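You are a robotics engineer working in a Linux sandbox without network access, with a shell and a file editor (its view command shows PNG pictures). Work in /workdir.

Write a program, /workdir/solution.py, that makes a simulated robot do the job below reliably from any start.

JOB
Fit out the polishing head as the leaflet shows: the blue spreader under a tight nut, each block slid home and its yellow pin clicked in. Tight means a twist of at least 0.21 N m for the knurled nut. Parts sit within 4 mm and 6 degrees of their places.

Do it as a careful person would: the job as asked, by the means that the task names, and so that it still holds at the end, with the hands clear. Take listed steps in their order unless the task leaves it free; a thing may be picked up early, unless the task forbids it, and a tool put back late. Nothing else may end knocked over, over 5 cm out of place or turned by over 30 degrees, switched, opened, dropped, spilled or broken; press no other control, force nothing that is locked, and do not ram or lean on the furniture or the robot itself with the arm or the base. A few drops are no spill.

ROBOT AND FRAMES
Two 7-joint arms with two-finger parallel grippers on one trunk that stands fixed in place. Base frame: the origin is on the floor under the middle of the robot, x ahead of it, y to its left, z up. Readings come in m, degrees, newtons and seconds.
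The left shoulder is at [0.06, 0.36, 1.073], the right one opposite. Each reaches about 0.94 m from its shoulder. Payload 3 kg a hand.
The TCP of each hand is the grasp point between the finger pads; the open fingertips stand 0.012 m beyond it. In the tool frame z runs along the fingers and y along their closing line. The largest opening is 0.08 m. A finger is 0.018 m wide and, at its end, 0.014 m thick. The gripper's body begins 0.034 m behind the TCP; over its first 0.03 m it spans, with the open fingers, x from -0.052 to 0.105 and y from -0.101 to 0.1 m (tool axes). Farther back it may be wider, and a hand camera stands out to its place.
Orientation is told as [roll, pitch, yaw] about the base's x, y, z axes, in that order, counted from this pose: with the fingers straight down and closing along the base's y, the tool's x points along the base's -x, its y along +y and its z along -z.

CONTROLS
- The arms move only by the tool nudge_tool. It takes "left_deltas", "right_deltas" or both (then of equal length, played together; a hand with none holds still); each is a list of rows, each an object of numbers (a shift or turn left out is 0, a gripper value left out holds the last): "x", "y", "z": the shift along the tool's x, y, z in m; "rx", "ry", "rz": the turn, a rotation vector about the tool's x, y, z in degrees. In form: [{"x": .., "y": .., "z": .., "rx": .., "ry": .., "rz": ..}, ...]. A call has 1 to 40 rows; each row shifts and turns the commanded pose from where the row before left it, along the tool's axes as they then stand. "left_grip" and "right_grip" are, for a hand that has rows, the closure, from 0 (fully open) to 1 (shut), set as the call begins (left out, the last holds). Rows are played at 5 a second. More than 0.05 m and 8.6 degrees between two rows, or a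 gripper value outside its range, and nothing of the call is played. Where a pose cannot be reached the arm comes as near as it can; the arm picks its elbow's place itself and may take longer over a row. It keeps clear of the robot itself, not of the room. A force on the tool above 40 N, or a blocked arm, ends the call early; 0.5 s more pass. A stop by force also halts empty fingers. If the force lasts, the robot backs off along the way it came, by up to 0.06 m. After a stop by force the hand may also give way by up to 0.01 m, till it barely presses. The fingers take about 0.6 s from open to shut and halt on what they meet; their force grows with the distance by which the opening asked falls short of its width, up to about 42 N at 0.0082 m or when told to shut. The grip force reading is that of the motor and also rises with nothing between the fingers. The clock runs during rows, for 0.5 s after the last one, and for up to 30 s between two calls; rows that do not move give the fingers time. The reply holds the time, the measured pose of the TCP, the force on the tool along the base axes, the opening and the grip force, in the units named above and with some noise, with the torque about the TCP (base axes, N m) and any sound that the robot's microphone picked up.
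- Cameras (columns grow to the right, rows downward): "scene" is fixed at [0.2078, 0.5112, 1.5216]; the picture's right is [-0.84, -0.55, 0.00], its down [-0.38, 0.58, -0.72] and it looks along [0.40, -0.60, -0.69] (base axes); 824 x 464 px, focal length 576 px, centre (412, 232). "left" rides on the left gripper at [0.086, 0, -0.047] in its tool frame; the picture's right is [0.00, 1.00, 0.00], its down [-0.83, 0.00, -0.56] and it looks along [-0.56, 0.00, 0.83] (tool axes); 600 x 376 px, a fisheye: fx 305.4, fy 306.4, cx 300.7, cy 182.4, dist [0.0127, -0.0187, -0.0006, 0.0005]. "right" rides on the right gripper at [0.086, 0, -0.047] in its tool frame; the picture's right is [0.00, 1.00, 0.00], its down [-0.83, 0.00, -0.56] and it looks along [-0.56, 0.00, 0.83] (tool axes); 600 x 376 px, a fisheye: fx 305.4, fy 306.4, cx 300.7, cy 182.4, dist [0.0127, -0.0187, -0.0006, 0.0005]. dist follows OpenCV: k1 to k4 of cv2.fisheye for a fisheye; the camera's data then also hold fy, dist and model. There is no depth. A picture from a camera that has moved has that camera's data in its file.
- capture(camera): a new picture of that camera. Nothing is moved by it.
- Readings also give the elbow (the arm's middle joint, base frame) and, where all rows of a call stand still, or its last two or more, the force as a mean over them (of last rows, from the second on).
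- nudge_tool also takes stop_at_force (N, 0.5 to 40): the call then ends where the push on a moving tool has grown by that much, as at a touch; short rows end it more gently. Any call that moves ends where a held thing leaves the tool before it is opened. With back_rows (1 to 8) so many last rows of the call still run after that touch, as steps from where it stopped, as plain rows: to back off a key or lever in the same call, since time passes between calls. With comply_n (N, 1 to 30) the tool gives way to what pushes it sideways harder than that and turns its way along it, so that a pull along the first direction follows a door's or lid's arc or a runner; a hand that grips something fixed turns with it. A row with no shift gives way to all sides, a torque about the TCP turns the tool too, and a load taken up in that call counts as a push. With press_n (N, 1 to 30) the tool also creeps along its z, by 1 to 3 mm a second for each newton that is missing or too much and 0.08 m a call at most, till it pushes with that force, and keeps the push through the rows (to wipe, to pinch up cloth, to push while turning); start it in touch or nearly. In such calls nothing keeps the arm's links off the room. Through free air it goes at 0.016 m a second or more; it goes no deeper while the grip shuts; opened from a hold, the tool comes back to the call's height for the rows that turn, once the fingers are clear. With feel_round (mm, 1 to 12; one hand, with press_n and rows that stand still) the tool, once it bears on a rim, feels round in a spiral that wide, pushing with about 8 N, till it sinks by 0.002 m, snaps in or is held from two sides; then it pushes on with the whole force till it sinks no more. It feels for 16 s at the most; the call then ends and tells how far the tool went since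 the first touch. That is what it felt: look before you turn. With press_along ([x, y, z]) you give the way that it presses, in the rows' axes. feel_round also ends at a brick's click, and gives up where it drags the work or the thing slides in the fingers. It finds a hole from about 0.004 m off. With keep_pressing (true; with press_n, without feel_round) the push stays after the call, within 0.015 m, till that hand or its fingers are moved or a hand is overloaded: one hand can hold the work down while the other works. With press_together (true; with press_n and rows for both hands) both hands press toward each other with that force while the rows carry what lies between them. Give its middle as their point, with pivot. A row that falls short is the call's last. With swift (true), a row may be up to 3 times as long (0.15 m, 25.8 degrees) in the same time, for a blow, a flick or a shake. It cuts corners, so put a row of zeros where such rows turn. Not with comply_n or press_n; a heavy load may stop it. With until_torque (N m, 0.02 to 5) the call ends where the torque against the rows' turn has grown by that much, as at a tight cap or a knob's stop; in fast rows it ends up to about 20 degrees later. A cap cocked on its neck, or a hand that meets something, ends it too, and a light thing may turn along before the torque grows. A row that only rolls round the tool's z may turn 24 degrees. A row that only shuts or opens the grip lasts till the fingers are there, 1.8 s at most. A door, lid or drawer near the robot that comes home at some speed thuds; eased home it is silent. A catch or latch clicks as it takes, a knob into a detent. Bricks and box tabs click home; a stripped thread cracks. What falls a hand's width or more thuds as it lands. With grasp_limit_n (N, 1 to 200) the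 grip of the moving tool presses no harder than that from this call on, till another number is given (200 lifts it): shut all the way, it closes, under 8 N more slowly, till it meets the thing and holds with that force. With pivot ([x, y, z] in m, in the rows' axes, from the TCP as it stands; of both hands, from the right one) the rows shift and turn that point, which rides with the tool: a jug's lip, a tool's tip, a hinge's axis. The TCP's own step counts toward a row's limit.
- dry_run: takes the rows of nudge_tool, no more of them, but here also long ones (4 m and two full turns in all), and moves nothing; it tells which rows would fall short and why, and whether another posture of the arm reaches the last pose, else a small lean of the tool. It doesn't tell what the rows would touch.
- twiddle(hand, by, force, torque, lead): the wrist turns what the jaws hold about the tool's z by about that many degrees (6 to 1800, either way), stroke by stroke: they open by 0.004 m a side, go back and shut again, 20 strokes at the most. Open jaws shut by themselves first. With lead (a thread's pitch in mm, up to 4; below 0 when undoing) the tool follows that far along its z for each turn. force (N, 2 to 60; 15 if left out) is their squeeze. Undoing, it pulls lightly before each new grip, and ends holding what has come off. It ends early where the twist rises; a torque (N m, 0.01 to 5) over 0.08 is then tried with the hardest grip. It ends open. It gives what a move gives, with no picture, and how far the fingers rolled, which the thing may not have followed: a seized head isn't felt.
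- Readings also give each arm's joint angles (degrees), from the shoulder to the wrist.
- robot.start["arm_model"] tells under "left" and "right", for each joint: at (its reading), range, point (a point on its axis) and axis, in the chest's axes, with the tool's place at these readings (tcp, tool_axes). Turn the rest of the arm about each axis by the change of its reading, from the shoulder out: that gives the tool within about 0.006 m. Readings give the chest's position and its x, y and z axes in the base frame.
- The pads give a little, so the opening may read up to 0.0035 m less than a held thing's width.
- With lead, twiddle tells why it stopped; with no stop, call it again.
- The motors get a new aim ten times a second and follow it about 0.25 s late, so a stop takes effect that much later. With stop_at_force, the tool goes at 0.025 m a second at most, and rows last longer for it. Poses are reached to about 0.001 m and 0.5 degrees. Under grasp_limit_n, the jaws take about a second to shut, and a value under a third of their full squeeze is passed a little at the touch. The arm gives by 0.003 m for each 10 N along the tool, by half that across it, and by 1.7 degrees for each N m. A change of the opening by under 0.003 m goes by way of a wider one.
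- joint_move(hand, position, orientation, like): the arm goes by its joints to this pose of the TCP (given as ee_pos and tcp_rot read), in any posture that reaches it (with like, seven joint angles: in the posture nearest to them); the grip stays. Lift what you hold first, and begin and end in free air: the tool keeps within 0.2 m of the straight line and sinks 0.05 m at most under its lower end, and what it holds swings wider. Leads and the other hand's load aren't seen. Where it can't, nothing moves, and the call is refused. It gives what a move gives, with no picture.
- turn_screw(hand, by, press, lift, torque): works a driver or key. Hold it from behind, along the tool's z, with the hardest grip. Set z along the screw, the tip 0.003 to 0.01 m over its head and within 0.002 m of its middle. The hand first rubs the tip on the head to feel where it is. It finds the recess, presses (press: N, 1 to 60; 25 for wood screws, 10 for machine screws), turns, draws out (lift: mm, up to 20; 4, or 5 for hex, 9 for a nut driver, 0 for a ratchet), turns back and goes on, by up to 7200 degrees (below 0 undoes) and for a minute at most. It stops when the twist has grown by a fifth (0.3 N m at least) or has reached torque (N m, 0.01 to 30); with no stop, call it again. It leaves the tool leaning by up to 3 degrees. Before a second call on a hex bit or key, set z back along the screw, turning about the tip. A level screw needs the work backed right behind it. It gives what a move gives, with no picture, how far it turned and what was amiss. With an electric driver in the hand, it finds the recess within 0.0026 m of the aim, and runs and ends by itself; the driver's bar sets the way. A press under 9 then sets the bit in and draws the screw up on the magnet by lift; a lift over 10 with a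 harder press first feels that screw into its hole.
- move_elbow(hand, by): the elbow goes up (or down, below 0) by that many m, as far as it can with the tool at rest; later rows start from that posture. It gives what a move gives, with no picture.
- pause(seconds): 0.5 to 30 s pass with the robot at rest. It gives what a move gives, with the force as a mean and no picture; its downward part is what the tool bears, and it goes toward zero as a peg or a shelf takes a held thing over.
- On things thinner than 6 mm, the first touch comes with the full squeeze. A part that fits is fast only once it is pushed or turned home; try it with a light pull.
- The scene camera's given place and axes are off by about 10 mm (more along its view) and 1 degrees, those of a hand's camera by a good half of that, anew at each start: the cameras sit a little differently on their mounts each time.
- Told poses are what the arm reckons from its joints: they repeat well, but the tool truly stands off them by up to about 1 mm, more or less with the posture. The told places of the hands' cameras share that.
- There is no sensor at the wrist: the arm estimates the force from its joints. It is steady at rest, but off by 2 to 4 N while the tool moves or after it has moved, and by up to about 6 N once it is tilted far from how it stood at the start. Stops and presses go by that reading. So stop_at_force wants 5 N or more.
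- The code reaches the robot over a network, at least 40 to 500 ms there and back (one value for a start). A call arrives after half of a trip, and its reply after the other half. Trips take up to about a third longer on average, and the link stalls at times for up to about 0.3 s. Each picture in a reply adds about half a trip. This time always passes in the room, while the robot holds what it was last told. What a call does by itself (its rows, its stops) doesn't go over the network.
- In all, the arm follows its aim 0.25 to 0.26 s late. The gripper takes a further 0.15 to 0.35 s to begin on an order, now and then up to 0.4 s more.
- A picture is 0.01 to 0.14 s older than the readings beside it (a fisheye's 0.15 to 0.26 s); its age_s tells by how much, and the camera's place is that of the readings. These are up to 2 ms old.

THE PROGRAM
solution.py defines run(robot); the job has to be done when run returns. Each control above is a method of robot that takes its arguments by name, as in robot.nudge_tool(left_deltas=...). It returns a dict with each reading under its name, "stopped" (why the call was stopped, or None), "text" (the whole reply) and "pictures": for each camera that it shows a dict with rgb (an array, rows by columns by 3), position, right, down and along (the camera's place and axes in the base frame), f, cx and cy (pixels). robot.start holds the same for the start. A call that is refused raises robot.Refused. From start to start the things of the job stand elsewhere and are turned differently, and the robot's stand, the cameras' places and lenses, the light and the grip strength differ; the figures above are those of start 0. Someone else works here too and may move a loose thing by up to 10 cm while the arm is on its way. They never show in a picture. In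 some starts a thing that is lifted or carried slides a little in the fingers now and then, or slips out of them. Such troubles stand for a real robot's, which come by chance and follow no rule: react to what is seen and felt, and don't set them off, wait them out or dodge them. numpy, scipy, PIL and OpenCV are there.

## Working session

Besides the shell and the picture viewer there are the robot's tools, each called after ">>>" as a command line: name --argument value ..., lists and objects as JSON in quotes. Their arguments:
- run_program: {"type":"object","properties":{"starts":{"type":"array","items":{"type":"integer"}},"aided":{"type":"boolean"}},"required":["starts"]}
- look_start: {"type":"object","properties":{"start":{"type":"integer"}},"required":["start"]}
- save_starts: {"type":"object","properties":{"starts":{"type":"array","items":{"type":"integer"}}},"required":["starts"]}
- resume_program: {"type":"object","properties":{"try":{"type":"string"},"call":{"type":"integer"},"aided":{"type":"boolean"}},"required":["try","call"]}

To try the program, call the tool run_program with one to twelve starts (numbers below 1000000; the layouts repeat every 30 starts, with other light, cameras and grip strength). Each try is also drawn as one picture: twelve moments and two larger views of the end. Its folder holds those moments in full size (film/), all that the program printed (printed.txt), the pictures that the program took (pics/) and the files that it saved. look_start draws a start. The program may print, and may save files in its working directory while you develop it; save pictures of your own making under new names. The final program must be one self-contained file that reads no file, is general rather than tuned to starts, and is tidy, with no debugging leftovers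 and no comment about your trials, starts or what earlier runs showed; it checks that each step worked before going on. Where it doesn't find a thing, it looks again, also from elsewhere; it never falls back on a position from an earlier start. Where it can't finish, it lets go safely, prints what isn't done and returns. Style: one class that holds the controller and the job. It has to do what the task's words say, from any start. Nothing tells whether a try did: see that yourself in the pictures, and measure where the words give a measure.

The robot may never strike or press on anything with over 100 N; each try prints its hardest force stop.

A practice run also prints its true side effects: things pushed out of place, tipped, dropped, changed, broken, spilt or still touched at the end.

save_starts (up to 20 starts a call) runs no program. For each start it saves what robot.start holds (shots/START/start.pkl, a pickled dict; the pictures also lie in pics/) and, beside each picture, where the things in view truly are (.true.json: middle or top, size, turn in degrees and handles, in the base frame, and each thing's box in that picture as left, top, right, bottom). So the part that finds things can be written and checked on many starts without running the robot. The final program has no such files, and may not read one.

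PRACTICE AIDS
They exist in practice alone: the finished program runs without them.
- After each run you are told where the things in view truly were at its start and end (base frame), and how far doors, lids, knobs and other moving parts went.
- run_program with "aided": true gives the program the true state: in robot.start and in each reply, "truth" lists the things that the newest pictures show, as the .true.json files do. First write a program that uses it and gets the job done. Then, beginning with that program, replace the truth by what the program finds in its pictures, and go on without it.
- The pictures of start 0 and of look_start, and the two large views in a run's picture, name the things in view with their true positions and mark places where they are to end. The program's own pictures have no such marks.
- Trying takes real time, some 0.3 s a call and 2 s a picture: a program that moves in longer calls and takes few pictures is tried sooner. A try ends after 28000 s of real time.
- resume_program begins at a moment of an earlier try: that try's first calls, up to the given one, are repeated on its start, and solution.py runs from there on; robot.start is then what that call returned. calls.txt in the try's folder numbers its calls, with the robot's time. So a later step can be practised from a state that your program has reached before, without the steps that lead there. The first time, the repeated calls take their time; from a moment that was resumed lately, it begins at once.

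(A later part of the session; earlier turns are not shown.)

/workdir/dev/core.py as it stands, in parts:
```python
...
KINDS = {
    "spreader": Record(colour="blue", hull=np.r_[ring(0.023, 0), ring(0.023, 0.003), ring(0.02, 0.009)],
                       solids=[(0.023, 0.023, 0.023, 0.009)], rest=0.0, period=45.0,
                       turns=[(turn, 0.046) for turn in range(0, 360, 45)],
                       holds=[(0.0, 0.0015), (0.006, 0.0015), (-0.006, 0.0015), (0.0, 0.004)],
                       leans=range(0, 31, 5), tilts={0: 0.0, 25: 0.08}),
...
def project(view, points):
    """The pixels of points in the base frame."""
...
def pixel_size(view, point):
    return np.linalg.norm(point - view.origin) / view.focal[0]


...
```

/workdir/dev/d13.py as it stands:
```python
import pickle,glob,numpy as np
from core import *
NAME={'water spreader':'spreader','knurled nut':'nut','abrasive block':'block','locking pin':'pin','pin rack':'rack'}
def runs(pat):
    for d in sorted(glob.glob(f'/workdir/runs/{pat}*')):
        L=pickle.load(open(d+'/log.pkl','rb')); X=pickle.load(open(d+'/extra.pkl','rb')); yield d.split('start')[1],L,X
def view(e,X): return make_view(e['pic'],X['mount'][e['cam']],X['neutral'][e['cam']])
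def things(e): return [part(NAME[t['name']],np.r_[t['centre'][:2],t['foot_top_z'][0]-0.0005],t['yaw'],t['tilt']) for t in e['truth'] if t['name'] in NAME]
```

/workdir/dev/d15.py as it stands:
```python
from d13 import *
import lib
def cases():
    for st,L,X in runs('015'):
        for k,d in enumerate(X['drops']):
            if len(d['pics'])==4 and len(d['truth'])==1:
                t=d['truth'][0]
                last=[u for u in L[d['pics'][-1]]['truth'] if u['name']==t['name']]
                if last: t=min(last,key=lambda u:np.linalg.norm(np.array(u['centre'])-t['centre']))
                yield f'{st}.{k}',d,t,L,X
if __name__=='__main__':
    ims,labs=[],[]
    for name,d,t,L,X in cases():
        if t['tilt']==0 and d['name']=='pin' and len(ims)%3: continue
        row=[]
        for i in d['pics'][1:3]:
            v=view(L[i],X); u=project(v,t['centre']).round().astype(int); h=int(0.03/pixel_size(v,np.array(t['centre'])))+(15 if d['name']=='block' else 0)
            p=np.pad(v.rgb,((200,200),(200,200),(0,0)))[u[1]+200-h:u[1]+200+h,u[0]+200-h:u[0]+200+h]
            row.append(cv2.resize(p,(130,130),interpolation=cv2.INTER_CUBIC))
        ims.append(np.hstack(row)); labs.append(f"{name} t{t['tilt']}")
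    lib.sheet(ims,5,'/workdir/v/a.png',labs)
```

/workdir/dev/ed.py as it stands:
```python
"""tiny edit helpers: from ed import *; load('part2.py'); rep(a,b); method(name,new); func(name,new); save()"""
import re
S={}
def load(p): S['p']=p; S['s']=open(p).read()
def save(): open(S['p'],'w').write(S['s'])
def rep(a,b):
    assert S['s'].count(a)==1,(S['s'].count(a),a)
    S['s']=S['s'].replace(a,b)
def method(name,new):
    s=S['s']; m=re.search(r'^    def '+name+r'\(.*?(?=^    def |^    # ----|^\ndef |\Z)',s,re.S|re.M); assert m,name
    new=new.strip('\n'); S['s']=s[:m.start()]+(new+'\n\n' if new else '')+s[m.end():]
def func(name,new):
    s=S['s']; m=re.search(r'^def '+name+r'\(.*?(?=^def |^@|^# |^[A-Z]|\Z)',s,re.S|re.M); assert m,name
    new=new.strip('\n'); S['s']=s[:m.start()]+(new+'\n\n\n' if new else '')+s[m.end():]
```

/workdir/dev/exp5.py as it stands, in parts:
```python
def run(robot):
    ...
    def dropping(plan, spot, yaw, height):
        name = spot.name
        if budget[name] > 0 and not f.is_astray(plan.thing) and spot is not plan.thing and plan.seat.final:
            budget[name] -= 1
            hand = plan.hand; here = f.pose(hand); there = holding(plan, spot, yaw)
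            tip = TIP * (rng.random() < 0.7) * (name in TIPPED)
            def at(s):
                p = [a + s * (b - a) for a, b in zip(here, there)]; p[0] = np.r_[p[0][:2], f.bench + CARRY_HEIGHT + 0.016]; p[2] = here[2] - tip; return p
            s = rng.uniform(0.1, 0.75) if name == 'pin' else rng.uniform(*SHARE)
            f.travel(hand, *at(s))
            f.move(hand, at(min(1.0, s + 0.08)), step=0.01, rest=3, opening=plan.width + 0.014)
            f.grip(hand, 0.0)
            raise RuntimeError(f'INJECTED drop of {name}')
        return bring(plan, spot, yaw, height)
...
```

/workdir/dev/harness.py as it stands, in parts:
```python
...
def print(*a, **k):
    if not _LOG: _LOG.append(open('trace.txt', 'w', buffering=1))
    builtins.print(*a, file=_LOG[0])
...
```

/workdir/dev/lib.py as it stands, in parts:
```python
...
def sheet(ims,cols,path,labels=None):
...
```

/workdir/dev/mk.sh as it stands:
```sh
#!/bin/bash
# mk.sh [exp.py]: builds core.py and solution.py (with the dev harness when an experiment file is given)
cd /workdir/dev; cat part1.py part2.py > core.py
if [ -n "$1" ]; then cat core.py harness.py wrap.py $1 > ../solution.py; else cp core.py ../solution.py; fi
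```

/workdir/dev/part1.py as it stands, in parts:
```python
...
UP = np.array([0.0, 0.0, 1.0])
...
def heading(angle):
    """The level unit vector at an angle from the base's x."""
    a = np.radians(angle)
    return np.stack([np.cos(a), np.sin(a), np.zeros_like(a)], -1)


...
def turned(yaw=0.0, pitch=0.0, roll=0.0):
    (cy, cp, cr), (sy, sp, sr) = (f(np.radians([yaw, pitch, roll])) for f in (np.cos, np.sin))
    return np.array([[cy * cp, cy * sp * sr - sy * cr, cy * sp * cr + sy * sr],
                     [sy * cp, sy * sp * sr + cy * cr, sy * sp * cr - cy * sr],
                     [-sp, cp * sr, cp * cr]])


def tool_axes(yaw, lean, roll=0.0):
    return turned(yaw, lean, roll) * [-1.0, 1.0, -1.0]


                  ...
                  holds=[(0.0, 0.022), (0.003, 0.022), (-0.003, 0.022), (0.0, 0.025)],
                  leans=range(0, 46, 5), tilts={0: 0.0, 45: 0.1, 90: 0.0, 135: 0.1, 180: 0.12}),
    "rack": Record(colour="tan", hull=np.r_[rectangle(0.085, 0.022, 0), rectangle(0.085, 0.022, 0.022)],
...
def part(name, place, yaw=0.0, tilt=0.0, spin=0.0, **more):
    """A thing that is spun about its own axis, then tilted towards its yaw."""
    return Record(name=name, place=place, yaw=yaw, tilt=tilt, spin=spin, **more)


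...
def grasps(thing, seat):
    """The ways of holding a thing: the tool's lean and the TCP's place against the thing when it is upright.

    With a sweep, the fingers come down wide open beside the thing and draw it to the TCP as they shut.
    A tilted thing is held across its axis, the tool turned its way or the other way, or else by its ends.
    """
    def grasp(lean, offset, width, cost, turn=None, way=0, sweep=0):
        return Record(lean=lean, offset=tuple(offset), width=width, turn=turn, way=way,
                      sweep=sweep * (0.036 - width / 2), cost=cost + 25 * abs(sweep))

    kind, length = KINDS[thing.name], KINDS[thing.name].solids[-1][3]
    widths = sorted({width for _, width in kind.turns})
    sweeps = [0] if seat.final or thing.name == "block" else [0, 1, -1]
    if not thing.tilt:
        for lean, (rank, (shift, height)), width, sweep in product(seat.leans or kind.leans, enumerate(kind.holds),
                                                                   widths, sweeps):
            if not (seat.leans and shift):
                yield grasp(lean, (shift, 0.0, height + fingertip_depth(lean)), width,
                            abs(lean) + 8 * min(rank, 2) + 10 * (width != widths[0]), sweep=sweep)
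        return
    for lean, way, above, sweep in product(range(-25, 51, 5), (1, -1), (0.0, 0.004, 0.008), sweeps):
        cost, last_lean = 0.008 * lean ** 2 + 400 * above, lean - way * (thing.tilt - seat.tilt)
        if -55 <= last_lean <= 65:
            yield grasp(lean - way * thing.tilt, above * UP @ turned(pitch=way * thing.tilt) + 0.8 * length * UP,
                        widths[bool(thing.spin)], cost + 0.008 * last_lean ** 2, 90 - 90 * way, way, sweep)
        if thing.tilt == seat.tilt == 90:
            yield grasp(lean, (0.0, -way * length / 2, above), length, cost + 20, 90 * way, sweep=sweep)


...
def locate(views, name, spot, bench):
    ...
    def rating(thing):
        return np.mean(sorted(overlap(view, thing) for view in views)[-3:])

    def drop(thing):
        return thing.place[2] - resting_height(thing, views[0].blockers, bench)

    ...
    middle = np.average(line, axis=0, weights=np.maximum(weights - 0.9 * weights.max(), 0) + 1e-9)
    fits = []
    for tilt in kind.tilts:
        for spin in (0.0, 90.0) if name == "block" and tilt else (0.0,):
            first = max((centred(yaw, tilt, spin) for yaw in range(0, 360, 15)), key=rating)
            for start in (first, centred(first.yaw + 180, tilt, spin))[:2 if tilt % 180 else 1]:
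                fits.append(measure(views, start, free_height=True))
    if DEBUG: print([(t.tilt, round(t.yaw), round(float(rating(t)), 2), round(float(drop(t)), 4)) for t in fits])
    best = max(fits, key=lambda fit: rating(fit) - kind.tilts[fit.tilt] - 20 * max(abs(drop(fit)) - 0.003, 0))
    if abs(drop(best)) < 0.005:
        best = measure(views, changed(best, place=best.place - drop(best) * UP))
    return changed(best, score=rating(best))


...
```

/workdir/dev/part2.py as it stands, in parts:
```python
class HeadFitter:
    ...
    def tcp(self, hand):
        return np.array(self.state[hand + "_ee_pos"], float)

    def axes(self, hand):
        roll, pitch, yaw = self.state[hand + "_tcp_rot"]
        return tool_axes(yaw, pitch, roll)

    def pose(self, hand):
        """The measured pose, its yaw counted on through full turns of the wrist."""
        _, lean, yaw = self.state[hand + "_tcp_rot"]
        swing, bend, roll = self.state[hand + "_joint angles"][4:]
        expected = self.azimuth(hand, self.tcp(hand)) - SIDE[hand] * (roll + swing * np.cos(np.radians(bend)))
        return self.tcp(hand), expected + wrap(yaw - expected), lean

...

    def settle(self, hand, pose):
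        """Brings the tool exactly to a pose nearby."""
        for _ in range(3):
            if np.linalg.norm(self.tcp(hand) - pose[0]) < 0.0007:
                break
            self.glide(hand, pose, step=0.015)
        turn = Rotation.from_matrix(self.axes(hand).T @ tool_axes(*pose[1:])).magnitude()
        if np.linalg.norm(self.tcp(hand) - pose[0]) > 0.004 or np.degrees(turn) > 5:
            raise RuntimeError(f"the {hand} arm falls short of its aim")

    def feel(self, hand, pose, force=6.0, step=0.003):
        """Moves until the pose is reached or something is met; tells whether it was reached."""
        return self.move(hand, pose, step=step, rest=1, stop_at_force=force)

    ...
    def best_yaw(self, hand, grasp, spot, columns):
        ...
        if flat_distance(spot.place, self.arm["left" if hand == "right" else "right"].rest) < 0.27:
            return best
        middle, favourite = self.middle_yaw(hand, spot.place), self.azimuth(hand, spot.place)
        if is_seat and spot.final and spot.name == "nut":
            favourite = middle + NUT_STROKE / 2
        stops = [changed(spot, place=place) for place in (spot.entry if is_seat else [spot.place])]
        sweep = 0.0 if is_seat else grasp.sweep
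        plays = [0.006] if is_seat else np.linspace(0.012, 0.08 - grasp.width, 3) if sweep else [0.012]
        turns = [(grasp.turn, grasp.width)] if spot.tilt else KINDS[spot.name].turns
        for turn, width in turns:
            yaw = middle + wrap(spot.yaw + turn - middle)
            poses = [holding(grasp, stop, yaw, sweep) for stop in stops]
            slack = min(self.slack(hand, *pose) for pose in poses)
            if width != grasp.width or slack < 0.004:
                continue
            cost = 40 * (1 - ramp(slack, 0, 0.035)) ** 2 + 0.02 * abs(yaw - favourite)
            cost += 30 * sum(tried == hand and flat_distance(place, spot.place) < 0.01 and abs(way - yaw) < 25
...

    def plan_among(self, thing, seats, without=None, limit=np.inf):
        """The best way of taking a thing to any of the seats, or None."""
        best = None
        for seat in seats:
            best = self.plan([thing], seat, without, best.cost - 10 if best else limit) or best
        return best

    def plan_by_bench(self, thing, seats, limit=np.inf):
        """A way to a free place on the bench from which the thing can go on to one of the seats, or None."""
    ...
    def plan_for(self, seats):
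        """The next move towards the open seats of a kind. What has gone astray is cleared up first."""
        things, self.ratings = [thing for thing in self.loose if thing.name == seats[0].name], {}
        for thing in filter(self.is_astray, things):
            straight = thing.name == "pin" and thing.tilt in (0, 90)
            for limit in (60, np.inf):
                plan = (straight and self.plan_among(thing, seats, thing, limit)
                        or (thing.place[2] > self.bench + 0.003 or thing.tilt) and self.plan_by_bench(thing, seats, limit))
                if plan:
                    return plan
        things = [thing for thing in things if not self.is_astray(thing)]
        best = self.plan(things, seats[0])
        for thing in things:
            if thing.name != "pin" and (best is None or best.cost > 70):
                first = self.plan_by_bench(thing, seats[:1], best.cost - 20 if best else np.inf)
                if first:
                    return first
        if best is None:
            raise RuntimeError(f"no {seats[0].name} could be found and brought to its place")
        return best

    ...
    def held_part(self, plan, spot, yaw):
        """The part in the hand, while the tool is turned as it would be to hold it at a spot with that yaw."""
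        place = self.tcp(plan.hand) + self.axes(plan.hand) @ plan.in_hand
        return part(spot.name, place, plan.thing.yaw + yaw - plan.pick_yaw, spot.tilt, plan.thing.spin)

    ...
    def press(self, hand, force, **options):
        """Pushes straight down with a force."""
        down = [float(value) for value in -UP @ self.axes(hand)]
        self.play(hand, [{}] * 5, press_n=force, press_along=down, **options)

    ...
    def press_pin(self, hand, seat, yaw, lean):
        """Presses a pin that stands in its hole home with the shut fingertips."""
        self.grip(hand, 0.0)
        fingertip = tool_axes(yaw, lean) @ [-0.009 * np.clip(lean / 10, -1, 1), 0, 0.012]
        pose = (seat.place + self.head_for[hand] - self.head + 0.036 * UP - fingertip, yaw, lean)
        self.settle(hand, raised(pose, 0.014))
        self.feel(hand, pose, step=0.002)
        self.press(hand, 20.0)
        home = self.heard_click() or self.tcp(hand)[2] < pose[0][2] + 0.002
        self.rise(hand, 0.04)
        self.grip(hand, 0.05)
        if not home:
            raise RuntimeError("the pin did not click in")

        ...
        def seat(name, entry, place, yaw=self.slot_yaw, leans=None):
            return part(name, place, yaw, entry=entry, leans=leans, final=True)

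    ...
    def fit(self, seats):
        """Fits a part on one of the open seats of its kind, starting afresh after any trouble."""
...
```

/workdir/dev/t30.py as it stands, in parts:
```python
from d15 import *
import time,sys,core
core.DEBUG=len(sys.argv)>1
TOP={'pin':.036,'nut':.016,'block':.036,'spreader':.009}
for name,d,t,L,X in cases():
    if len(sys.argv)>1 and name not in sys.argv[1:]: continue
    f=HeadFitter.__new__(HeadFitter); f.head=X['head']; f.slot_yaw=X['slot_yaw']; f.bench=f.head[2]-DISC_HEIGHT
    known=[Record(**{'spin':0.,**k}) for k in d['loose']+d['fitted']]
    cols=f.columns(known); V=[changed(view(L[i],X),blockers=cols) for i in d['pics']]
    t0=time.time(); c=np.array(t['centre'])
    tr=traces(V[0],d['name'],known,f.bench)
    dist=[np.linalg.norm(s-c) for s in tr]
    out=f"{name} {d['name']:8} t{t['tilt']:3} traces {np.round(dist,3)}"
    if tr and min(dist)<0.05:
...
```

```bash
cd /workdir/dev && sed -i 's/tilts={0: 0.0, 45: 0.1, 90: 0.0, 135: 0.1, 180: 0.12}/tilts={0: 0.0, 45: 0.06, 90: 0.0, 135: 0.06, 180: 0.04}/' part1.py && ./mk.sh exp5.py && (python3 t30.py > /tmp/t30.txt 2>&1 &) ; cat t32.py; cat t18.py
```

```text
from t18 import *
def sh(p): return f"{p.hand[0].upper()}{p.lean+p.way*p.thing.tilt:.0f}>{p.lean+p.way*p.seat.tilt:.0f}({p.cost:.0f})"+"E"*(p.width==.036)+"S"*bool(p.sweep)
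rng=np.random.default_rng(int(sys.argv[2])); stats=[]
for i in eval(sys.argv[1]):
    out=[];t0=time.time()
    for rep in range(4):
        f=world(i); seats=f.seats(); k=6+rng.integers(4)
        f.fitted=seats[:k]; pins=[t for t in f.loose if t.name=='pin']; rack=[t for t in f.loose if t.name=='rack']
        f.loose=rack+pins[k-5:]
        while True:
            p=rack[0].place+rng.uniform(0,1)*(f.head-rack[0].place)+np.r_[rng.normal(0,.06,2),0]; p[2]=f.bench+.008
            t=part('pin',p,rng.uniform(0,360),90,score=1,range=.2); ends=np.array([p,p+.036*attitude(t)[:,2]])
            g=gaps(ends,f.columns(f.loose)).min()
            if g>0.008 and f.in_work_area(p): break
        f.loose.append(t); s=f'[{1000*g:.0f}]'; ok=False
        for _ in range(3):
            try: p=f.plan_for(seats[k:])
            except RuntimeError: break
            if p.thing is not t: break
            s+=sh(p)
            if p.seat.final: s+=f'h{[q is p.seat for q in seats].index(True)-6}'; ok=True; break
            f.forget(t); t=part('pin',p.seat.place,p.seat.yaw,p.seat.tilt); f.loose.append(t); s+='~'
        out.append(s+('' if ok else f'FAIL{np.round(t.place-f.head,2)[:2]}y{t.yaw:.0f}')); stats.append(ok)
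    print(i,' '.join(out),f'{time.time()-t0:.0f}s',flush=True)
print(np.mean(stats))
import pickle,lib,time,sys
from core import *
NAME={'water spreader':'spreader','knurled nut':'nut','abrasive block':'block','locking pin':'pin','pin rack':'rack'}
H=pickle.load(open('heads.pkl','rb'))
def world(i):
    class R: start=lib.start(i)
    f=HeadFitter(R); f.head=np.array([*H[i][:2],0.764]); f.slot_yaw=45.; f.state=dict(f.state)
    for t in lib.truth(i):
        if t['name'] in NAME and not any(flat_distance(t['centre'],o.place)<0.003 for o in f.loose):
            f.loose.append(part(NAME[t['name']],np.r_[t['centre'][:2],t['foot_top_z'][0]],t['yaw'],score=1,range=.2))
    pins=[t for t in f.loose if t.name=='pin']
    if not any(t.name=='rack' for t in f.loose): f.loose.append(part('rack',np.mean([p.place for p in pins],0)-0.009*UP,pins[0].yaw))
    for a in range(15):
        for b in range(15): f.clutter.add((int((f.head[0]+0.008)/.006)+(a if b<2 else 0),int((f.head[1]+0.155)/.006)+3*b*(b>1)))
    f.firm_ground=[t.place[:2] for t in f.loose]+[f.head[:2]]
    return f
def show(f,p):
    pose=holding(p,changed(p.seat,place=p.seat.entry[0]),p.place_yaw); seat=p.seat
    return f"{seat.name[0]}{p.hand[0].upper()}{int(p.lean) if p.lean else ''}"+('L' if p.width==.042 else '')+('x' if p.offset[0] else '')+('S' if p.sweep else '')+('h' if p.offset[2]-fingertip_depth(p.lean)>KINDS[seat.name].holds[0][1]+.001 else '')+(f'd{wrap(p.place_yaw-seat.yaw,180):.0f}' if seat.name=='pin' and abs(wrap(p.place_yaw-seat.yaw,180))>6 else '')+(f'({p.cost:.0f},s{1000*f.slack(p.hand,*pose):.0f})' if p.cost>55 else '')
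def do(f,seat,out):
    for _ in range(3):
        p=f.plan_for([seat]); f.forget(p.thing)
        for h in HANDS: f.state[h+'_ee_pos']=f.head if h==p.hand else f.arm[h].rest
        s=show(f,p)
        if p.seat.final: out.append(s); f.fitted.append(seat); return
        out.append(s+'>'); f.loose.append(part(seat.name,p.seat.place,p.seat.yaw,p.seat.tilt))
    out.append('LOOP')
if __name__=='__main__':
  for i in eval(sys.argv[1]):
    f=world(i); out=[]; t0=time.time()
    for seat in f.seats():
        try: do(f,seat,out)
        except RuntimeError as e:
            out.append(f'**{seat.name}**')
            f.fitted.append(seat); f.forget(next((t for t in f.loose if t.name==seat.name),None))
    print(i,' '.join(out),f'{time.time()-t0:.0f}s',flush=True)
```

```bash
cd /workdir/dev && cat > e7.py <<'EOF'
from ed import *
load('part1.py')
rep('''    for lean, way, above, sweep in product(range(-25, 51, 5), (1, -1), (0.0, 0.004, 0.008), sweeps):
        cost, last_lean = 0.008 * lean ** 2 + 400 * above, lean - way * (thing.tilt - seat.tilt)
        if -55 <= last_lean <= 65:
            yield grasp(lean - way * thing.tilt, above * UP @ turned(pitch=way * thing.tilt) + 0.8 * length * UP,
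                        widths[bool(thing.spin)], cost + 0.008 * last_lean ** 2, 90 - 90 * way, way, sweep)
        if thing.tilt == seat.tilt == 90:
            yield grasp(lean, (0.0, -way * length / 2, above), length, cost + 20, 90 * way, sweep=sweep)
''','''    heights = (0.012,) if thing.tilt == 180 else (0.0, 0.005, 0.008)
    for lean, way, above, sweep in product(range(-25, 51, 5), (1, -1), heights, sweeps):
        cost, last_lean = 0.008 * lean ** 2 + 400 * above, lean - way * (thing.tilt - seat.tilt)
        if -55 <= last_lean <= 65:
            yield grasp(lean - way * thing.tilt, above * UP @ turned(pitch=way * thing.tilt) + 0.8 * length * UP,
                        widths[bool(thing.spin)], cost + 0.008 * last_lean ** 2, 90 - 90 * way, way, sweep)
        if thing.tilt == seat.tilt == 90:
            yield grasp(lean, (0.004 * sweep, -way * length / 2, above), length, cost + 20 + 10 * abs(sweep), 90 * way)
''')
save()
load('part2.py')
method('settle','''
    def settle(self, hand, pose):
        """Brings the tool exactly to a pose nearby, unless it meets something."""
        for _ in range(3):
            if np.linalg.norm(self.tcp(hand) - pose[0]) < 0.0007 or not self.feel(hand, pose, force=10.0, step=0.006):
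                break
        turn = Rotation.from_matrix(self.axes(hand).T @ tool_axes(*pose[1:])).magnitude()
        if np.linalg.norm(self.tcp(hand) - pose[0]) > 0.004 or np.degrees(turn) > 5:
            raise RuntimeError(f"the {hand} arm falls short of its aim")
''')
rep('''            straight = thing.name == "pin" and thing.tilt in (0, 90)
            for limit in (60, np.inf):
                plan = (straight and self.plan_among(thing, seats, thing, limit)
                        or (thing.place[2] > self.bench + 0.003 or thing.tilt) and self.plan_by_bench(thing, seats, limit))
                if plan:
                    return plan
''','''            on_bench = thing.place[2] < self.bench + 0.012
            straight = thing.name == "pin" and (not thing.tilt or thing.tilt == 90 and on_bench)
            goals = seats + self.disc_seats() if thing.name == "pin" and thing.tilt else seats
            for limit in (60, np.inf):
                plan = (straight and self.plan_among(thing, goals, thing, limit)
                        or (thing.tilt or not on_bench) and self.plan_by_bench(thing, goals, limit))
                if plan:
                    return plan
''')
rep('''    def plan_among(self''','''    def disc_seats(self):
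        """Places between the blocks where a hand that leans far can stand a pin upright."""
        places = self.head + 0.085 * heading(self.slot_yaw + np.arange(45.0, 360.0, 90.0))
        return [part("pin", place, entry=[place], leans=None, final=False) for place in places]

    def plan_among(self''')
rep('''        self.press(hand, 20.0)
        home''','''        self.press(hand, 28.0)
        home''')
save()
EOF
python3 e7.py && ./mk.sh exp5.py && sed -i -e "s/t=part('pin',p,rng.uniform(0,360),90,score=1,range=.2); ends/t=part('pin',p,rng.uniform(0,360),90,score=1,range=.2)\n            if len(sys.argv)>3: t=part('pin',p+[0,0,.028],0,180,score=1,range=.2)\n            ends/" -e "s/for _ in range(3):/for _ in range(4):/" -e "s/t=part('pin',p.seat.place,p.seat.yaw,p.seat.tilt); f.loose.append(t); s+='~'/t=part('pin',np.r_[p.seat.place[:2],f.bench+.008] if p.seat.tilt else p.seat.place,p.seat.yaw,min(90,p.seat.tilt)); f.loose.append(t); s+='~' if p.seat.tilt else '^'/" t32.py && timeout 500 python3 t32.py "[0,1,6,13,15,17]" 1; cat /tmp/t30.txt | cut -c1-150
```

```text
0 [9]R0>0(69)E~R35>-55(39)h2 [49]R45>-45(38)h2 [99]R0>0(6)~R35>-55(39)h2 [36]R-5>-5(8)~R35>-55(39)h2 2s
1 [16]L-20>-20(38)E~R35>-55(55)h2 [26]R-10>-10(35)E~R35>-55(55)h2 [14]R0>0(7)~L-25>65(53)^R0>0(1)h3 [22]R0>0(5)~R35>-55(55)h2 1s
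6 [20]R15>15(20)~L35>-55(43)^R0>0(1)h3 [39]R0>0(6)~R35>-55(39)h2 [74]R45>-45(38)^R0>0(1)h3 [61]L0>0(3)~R35>-55(39)h2 1s
13 [33]R45>-45(39)h2 [32]R35>-55(42)h2 [29]R0>0(25)E~L35>-55(43)h3 [133]L45>-45(41)h3 0s
15 [17]R45>-45(38)^R5>5(5)h3 [37]R50>-40(39)h1 [91]L45>-45(38)^L0>0(0)h2 [19]L10>10(36)E~L45>-45(40)^R0>0(2)h1 1s
17 [12]R0>0(40)E~R45>-45(38)^R0>0(0)h3 [33]R-5>-5(14)~R45>-45(38)h2 [32]R5>5(6)~R45>-45(38)^R0>0(0)h3 [14]R50>-40(50)h1 1s
1.0
62.0 spreader t  0 traces [0.003] -> err [-0.2  1.   0.3] tilt 0 yaw 8/8 spin 0 s0.90 0.09525601689936508
62.1 nut      t 90 traces [0.01] -> err [ 1.3 -1.9 -0.2] tilt 90 yaw 118/26 spin 0 s0.92 
62.2 block    t  0 traces [0.015 0.037] -> err [ 0.9 -1.  -0.6] tilt 30 yaw 329/148 spin 0 s0.80 
62.3 block    t180 traces [0.171 0.217]
62.4 pin      t100 traces [0.008 0.067] -> err [-0.4 -0.4 -3.2] tilt 90 yaw 56/-6 spin 0 s0.83 
62.5 pin      t  0 traces [0.121 0.009 0.274 0.105] -> err [ 0.9  1.  -0.2] tilt 0 yaw 0/35 spin 0 s0.80 
62.6 pin      t 90 traces [0.008 0.098 0.166 0.157] -> err [ 1.6  1.9 -0.2] tilt 90 yaw 26/118 spin 0 s0.92 
62.7 pin      t 98 traces [0.099 0.086 0.082 0.123]
63.0 pin      t  0 traces [0.008] -> err [ 0.8  0.8 -0.2] tilt 0 yaw 0/-86 spin 0 s0.93 
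63.1 pin      t  0 traces [0.008 0.132] -> err [ 1.   1.  -0.2] tilt 0 yaw 0/-44 spin 0 s0.91 
63.2 pin      t 90 traces [0.084 0.008] -> err [ 1.7 -0.5 -0.2] tilt 90 yaw 71/157 spin 0 s0.83 
63.3 pin      t  0 traces [0.006 0.072 0.13 ] -> err [ 0.6  0.5 -0.2] tilt 0 yaw 0/-67 spin 0 s0.90 
```

```bash
cd /workdir/dev && timeout 400 python3 t32.py "[0,1,6,13,15,17]" 2 up; sleep 120; cat /tmp/t30.txt | cut -c1-150 | tail -n +13 | sed 's/traces \[[^]]*\]//'
```

```text
0 [45]R45>-20(25)~R45>-45(38)^R0>0(1)h3 [45]FAIL[ 0.11 -0.1 ]y0 [14]FAIL[-0.15  0.01]y0 [42]FAIL[-0.02 -0.15]y0 2s
1 [34]FAIL[0.14 0.01]y0 [10]FAIL[-0.09 -0.07]y0 [9]FAIL[-0.11 -0.14]y0 [14]FAIL[-0.06  0.1 ]y0 2s
6 [20]R-20>45(73)S~R45>-45(39)h2 [54]FAIL[-0.09 -0.14]y0 [28]R-20>45(148)S~R45>-45(39)h2 [37]FAIL[-0.13  0.04]y0 2s
13 [13]FAIL[-0.12  0.02]y0 [26]R-25>40(53)S~R50>-40(46)^R20>20(48)h3 [13]FAIL[-0.07 -0.12]y0 [8]FAIL[-0.11  0.02]y0 2s
15 [12]FAIL[-0.1   0.06]y0 [29]FAIL[-0.13  0.01]y0 [8]FAIL[-0.21  0.03]y0 [20]FAIL[-0.12 -0.02]y0 3s
17 [32]FAIL[0.13 0.04]y0 [19]FAIL[-0.15 -0.  ]y0 [10]FAIL[-0.08 -0.08]y0 [25]FAIL[-0.13  0.  ]y0 2s
0.16666666666666666
66.0 pin      t147  -> err [ 0.9 -1.4 -1.2] tilt 135 yaw 126/33 spin 0 s0.74 
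66.1 pin      t  0  -> err [-0.7  1.2 -0.5] tilt 0 yaw 0/-28 spin 0 s0.87 
66.2 pin      t  0  -> err [-0.   1.  -0.5] tilt 0 yaw 0/-154 spin 0 s0.89 
66.3 pin      t  0  -> err [-1.   1.7 -0.5] tilt 0 yaw 0/-67 spin 0 s0.88 
67.0 pin      t  0  -> err [ 0.4 -0.  -1.3] tilt 0 yaw 0/133 spin 0 s0.90 
67.1 pin      t  0  -> err [ 0.3 -0.3 -0.3] tilt 0 yaw 0/-57 spin 0 s0.92 
67.2 pin      t180  -> err [0.3 0.2 5.4] tilt 180 yaw 0/-94 spin 0 s0.64 
70.0 spreader t150  -> err [-1.9 -1.3  9.3] tilt 0 yaw 17/-27 spin 0 s0.79 0.013905171713003331
70.1 block    t112  -> err [-2.6  0.4 -2.6] tilt 103 yaw 156/66 spin 90 s0.86 
70.2 block    t  0  -> err [-1.   0.1 -0.2] tilt 0 yaw 125/125 spin 0 s0.96 
70.3 pin      t  0  -> err [-0.3 -0.  -0.2] tilt 0 yaw 0/-109 spin 0 s0.90 
70.4 pin      t 90  -> err [-0.8  1.  -0.2] tilt 90 yaw 17/-71 spin 0 s0.90 
70.5 pin      t  0  -> err [-0.6  0.3 -0.2] tilt 0 yaw 0/-126 spin 0 s0.87 
70.6 pin      t 90  -> err [-0.7  1.1 -0.2] tilt 90 yaw 364/-86 spin 0 s0.90 
71.0 spreader t  0  -> err [ 0.3  1.6 -0.1] tilt 0 yaw 11/-34 spin 0 s0.90 0.10500042205615273
71.1 nut      t  0  -> err [ 0.3  1.  -0.6] tilt 0 yaw 0/114 spin 0 s0.92 
71.2 block    t  0 
71.3 block    t  0  -> err [20.2 20.6 -9.6] tilt 0 yaw 33/100 spin 0 s0.63 
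71.4 pin      t 90  -> err [ 1.   0.9 -0.6] tilt 90 yaw 62/-32 spin 0 s0.87 
71.5 pin      t  0  -> err [-0.6  1.2 -0.6] tilt 0 yaw 0/-16 spin 0 s0.78 
71.6 pin      t  0  -> err [ 0.2  1.7 -0.6] tilt 0 yaw 0/-77 spin 0 s0.78 
```

```bash
cd /workdir/dev && cat > e8.py <<'EOF'
from ed import *
load('part2.py')
rep('''if spot.tilt else KINDS[spot.name].turns''','''if spot.tilt % 180 else KINDS[spot.name].turns''')
rep('''        return part(spot.name, place, plan.thing.yaw + yaw - plan.pick_yaw, spot.tilt, plan.thing.spin)''',
'''        return part(spot.name, place, spot.yaw if spot.tilt else plan.thing.yaw + yaw - plan.pick_yaw, spot.tilt, plan.thing.spin)''')
save()
EOF
python3 e8.py && ./mk.sh exp5.py && timeout 400 python3 t32.py "[0,1,6,13,15,17]" 2 up; python3 t30.py 62.2 71.3 67.2;  cat /tmp/t30.txt | cut -c1-150 | tail -n +34 | sed 's/traces \[[^]]*\]//'
```

```text
0 [45]R45>-20(25)~R45>-45(38)^R0>0(1)h3 [45]FAIL[ 0.11 -0.1 ]y0 [14]L-25>40(27)~L45>-45(38)^R0>0(3)h1 [42]R45>-20(27)~R45>-45(38)h2 5s
1 [34]FAIL[0.14 0.01]y0 [10]FAIL[-0.09 -0.07]y0 [9]R-20>45(165)S~R45>-45(39)h2 [14]L-20>45(45)~L45>-45(39)^R10>10(15)h2 7s
6 [20]R-20>45(69)S~R45>-45(39)h2 [54]R50>-15(29)~R45>-45(38)h2 [28]R-25>40(28)~R45>-45(39)h2 [37]L-25>40(26)~R35>-55(39)h2 5s
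13 [13]L-20>45(98)~L45>-45(41)h3 [26]L-25>40(26)~L45>-45(41)h3 [13]L40>-25(171)S~L45>-45(41)h3 [8]L-20>45(124)~L45>-45(41)h3 8s
15 [12]R-25>40(111)~R50>-40(42)h0 [29]L-25>40(58)S~R45>-45(38)h2 [8]L-25>40(36)~R45>-45(38)h2 [20]L-25>40(163)S~R45>-45(38)h2 7s
17 [32]FAIL[0.13 0.04]y0 [19]L-25>40(51)~R0>0(19)~R50>-40(39)h1 [10]L-20>45(129)~R0>0(19)~R50>-40(39)h1 [25]L-20>45(52)~R45>-45(39)^R0>0(0)h3 9s
0.8333333333333334
[(0, 148, 0.85, 0.0118), (30, 144, 0.8, -0.0011), (30, 329, 0.8, -0.0007), (30, 238, 0.73, -0.0079), (30, 416, 0.8, 0.0051), (103, 327, 0.77, 0.0132), (103, 509, 0.67, -0.0001), (103, 238, 0.75, 0.0076), (103, 417, 0.83, 0.0092)]
62.2 block    t  0 traces [0.015 0.037] -> err [ 0.9 -1.  -0.6] tilt 30 yaw 329/148 spin 0 s0.80 
[(0, 0, 0.5, -0.0135), (45, 325, 0.36, -0.0132), (45, 488, 0.35, -0.0072), (90, 323, 0.33, -0.001), (90, 478, 0.31, 0.0028), (135, 84, 0.27, -0.009), (135, 158, 0.3, -0.0047), (180, 0, 0.64, 0.0057)]
67.2 pin      t180 traces [0.126 0.202 0.005] -> err [0.3 0.2 5.4] tilt 180 yaw 0/-94 spin 0 s0.64 
[(0, 33, 0.63, -0.0021), (30, 128, 0.63, -0.0215), (30, 307, 0.62, -0.0173), (30, 320, 0.63, -0.0043), (30, 492, 0.62, -0.0205), (103, 26, 0.61, -0.0113), (103, 215, 0.59, -0.0147), (103, 44, 0.74, -0.0084), (103, 218, 0.58, -0.0166)]
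71.3 block    t  0 traces [0.032] -> err [20.2 20.6 -9.6] tilt 0 yaw 33/100 spin 0 s0.63 
71.7 pin      t 90  -> err [ 0.2  0.7 -0.6] tilt 90 yaw 235/-34 spin 0 s0.89 
74.0 spreader t180  -> err [ 0.1 -0.7  6.7] tilt 0 yaw -17/91 spin 0 s0.92 0.0010440383552717195
74.1 nut      t180  -> err [ 0.5 -1.2 -0.1] tilt 0 yaw 0/-6 spin 0 s0.90 
74.2 block    t  0  -> err [ 1.2 -1.7 -4.5] tilt 30 yaw 365/4 spin 0 s0.91 
74.3 block    t 15  -> err [ 0.3  1.3 -5.1] tilt 0 yaw 35/31 spin 0 s0.87 
74.4 pin      t  0  -> err [ 0.5 -0.1 -0.1] tilt 0 yaw 0/-153 spin 0 s0.83 
74.5 pin      t  0  -> err [-0.7 -0.8 -0.1] tilt 0 yaw 0/-54 spin 0 s0.81 
74.6 pin      t  0  -> err [ 0.5 -1.2 -0.1] tilt 0 yaw 0/-122 spin 0 s0.87 
74.7 pin      t 90  -> err [ 0.  -1.3 -0.1] tilt 90 yaw 127/-143 spin 0 s0.88 
78.0 pin      t 90  -> err [ 2.7  1.9 -1.1] tilt 90 yaw 113/21 spin 0 s0.73 
78.1 pin      t 90  -> err [ 0.9  0.1 -1.1] tilt 90 yaw 68/154 spin 0 s0.85 
78.2 pin      t  0  -> err [-0.7  0.6 -1.1] tilt 0 yaw 0/-137 spin 0 s0.86 
78.3 pin      t 90  -> err [ 0.2  1.1 -1.1] tilt 90 yaw 344/77 spin 0 s0.88 
```

```bash
cd /workdir/dev && cat > t35.py <<'EOF'
from d15 import *
import sys
ims,labs=[],[]
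for name,d,t,L,X in cases():
    if name not in sys.argv[1:]: continue
    print(name,t['centre'],t['foot_top_z'])
    for i in d['pics']:
        v=view(L[i],X); u=project(v,t['centre']).round().astype(int); h=int(0.07/pixel_size(v,np.array(t['centre'])))
        p=np.pad(v.rgb,((300,300),(300,300),(0,0)))[u[1]+300-h:u[1]+300+h,u[0]+300-h:u[0]+300+h]
        ims.append(cv2.resize(p,(220,220),interpolation=cv2.INTER_CUBIC)); labs.append(name)
lib.sheet(ims,4,'/workdir/v/a.png',labs)
EOF
python3 t35.py 62.2 71.3 74.2 74.3
```

```text
62.2 [0.74, 0.196, 0.75] [0.732, 0.768]
71.3 [0.822, -0.136, 0.791] [0.773, 0.809]
74.2 [0.706, -0.036, 0.798] [0.78, 0.816]
74.3 [0.741, -0.084, 0.787] [0.764, 0.811]
```

View /workdir/v/a.png

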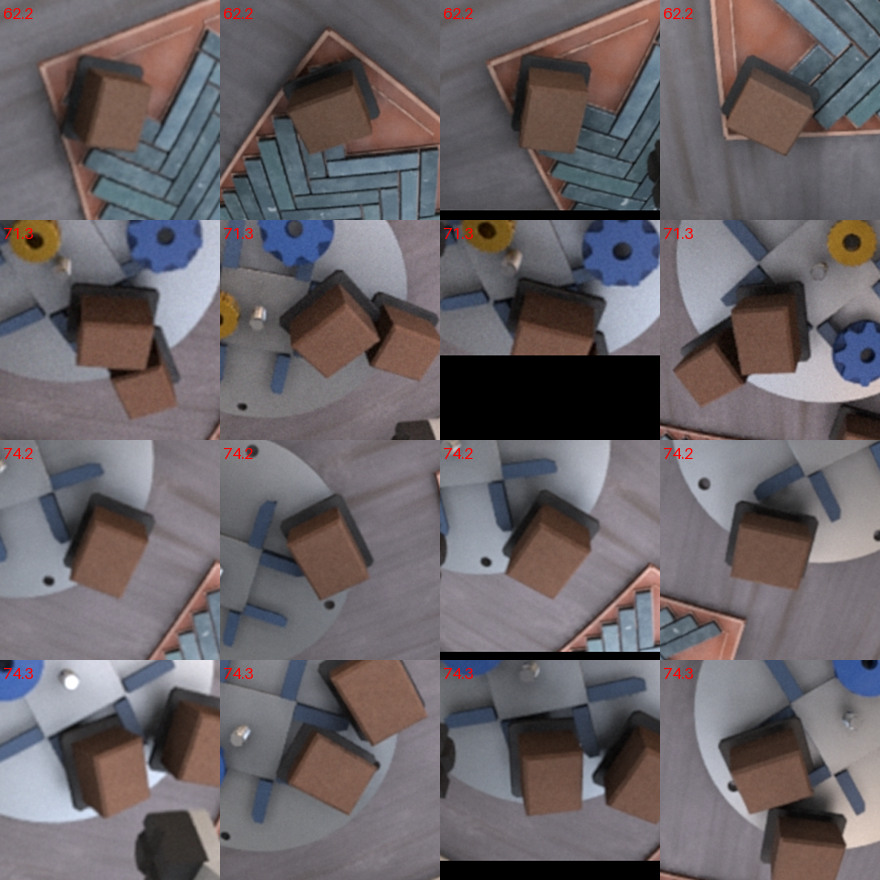

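```bash
cd /workdir/dev && cat > e9.py <<'EOF'
from ed import *
load('part1.py')
rep('''    best = max(fits, key=lambda fit: rating(fit) - kind.tilts[fit.tilt] - 20 * max(abs(drop(fit)) - 0.003, 0))
''','''    best = max(fits, key=lambda fit: rating(fit) - kind.tilts[fit.tilt]
               - np.interp(drop(fit), [-0.05, -0.003, 0.003, 0.006], [1.0, 0.0, 0.0, 0.07]))
''')
save()
load('part2.py')
rep('''            on_bench = thing.place[2] < self.bench + 0.012
            straight = thing.name == "pin" and (not thing.tilt or thing.tilt == 90 and on_bench)
''','''            height = thing.place[2] - self.bench
            straight = thing.name == "pin" and (not thing.tilt or thing.tilt == 90 and height < 0.012)
''')
rep('''(thing.tilt or not on_bench)''','''(thing.tilt or height > 0.003)''')
save()
EOF
python3 e9.py && sed -i '$d' exp5.py && echo "BUDGET, SKIP, TIP, TIPPED, SHARE = dict(spreader=1, nut=1, block=2, pin=1), False, 35, ('nut','block','pin'), (0.2, 0.9)" >> exp5.py && sed -i 's/s = rng.uniform(0.1, 0.75) if/s = rng.uniform(0.05, 0.5) if/; s/(rng.random() < 0.7)/(rng.random() < (0.8 if name == "pin" else 0.4))/' exp5.py && ./mk.sh exp5.py && python3 t30.py 62.2 70.1 74.2 | cut -c1-150
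```

```text
[(0, 148, 0.85, 0.0118), (30, 144, 0.8, -0.0011), (30, 329, 0.8, -0.0007), (30, 238, 0.73, -0.0079), (30, 416, 0.8, 0.0051), (103, 327, 0.77, 0.0132),
62.2 block    t  0 traces [0.015 0.037] -> err [-1.1  0.3 -0.5] tilt 0 yaw 148/148 spin 0 s0.85 
[(0, 67, 0.76, 0.0087), (30, 64, 0.75, -0.021), (30, 245, 0.75, -0.0186), (30, 160, 0.7, -0.0279), (30, 335, 0.68, -0.0174), (103, 156, 0.77, -0.0039)
70.1 block    t112 traces [0.013] -> err [-2.6  0.4 -2.6] tilt 103 yaw 156/66 spin 90 s0.86 
[(0, 4, 0.97, 0.0156), (30, 183, 0.86, -0.0004), (30, 365, 0.93, 0.0044), (30, 276, 0.89, -0.0025), (30, 447, 0.88, 0.0051), (103, 4, 0.9, 0.0097), (1
74.2 block    t  0 traces [0.021 0.28 ] -> err [ 0.1 -1.7 -0.5] tilt 0 yaw 4/4 spin 0 s0.97 
```

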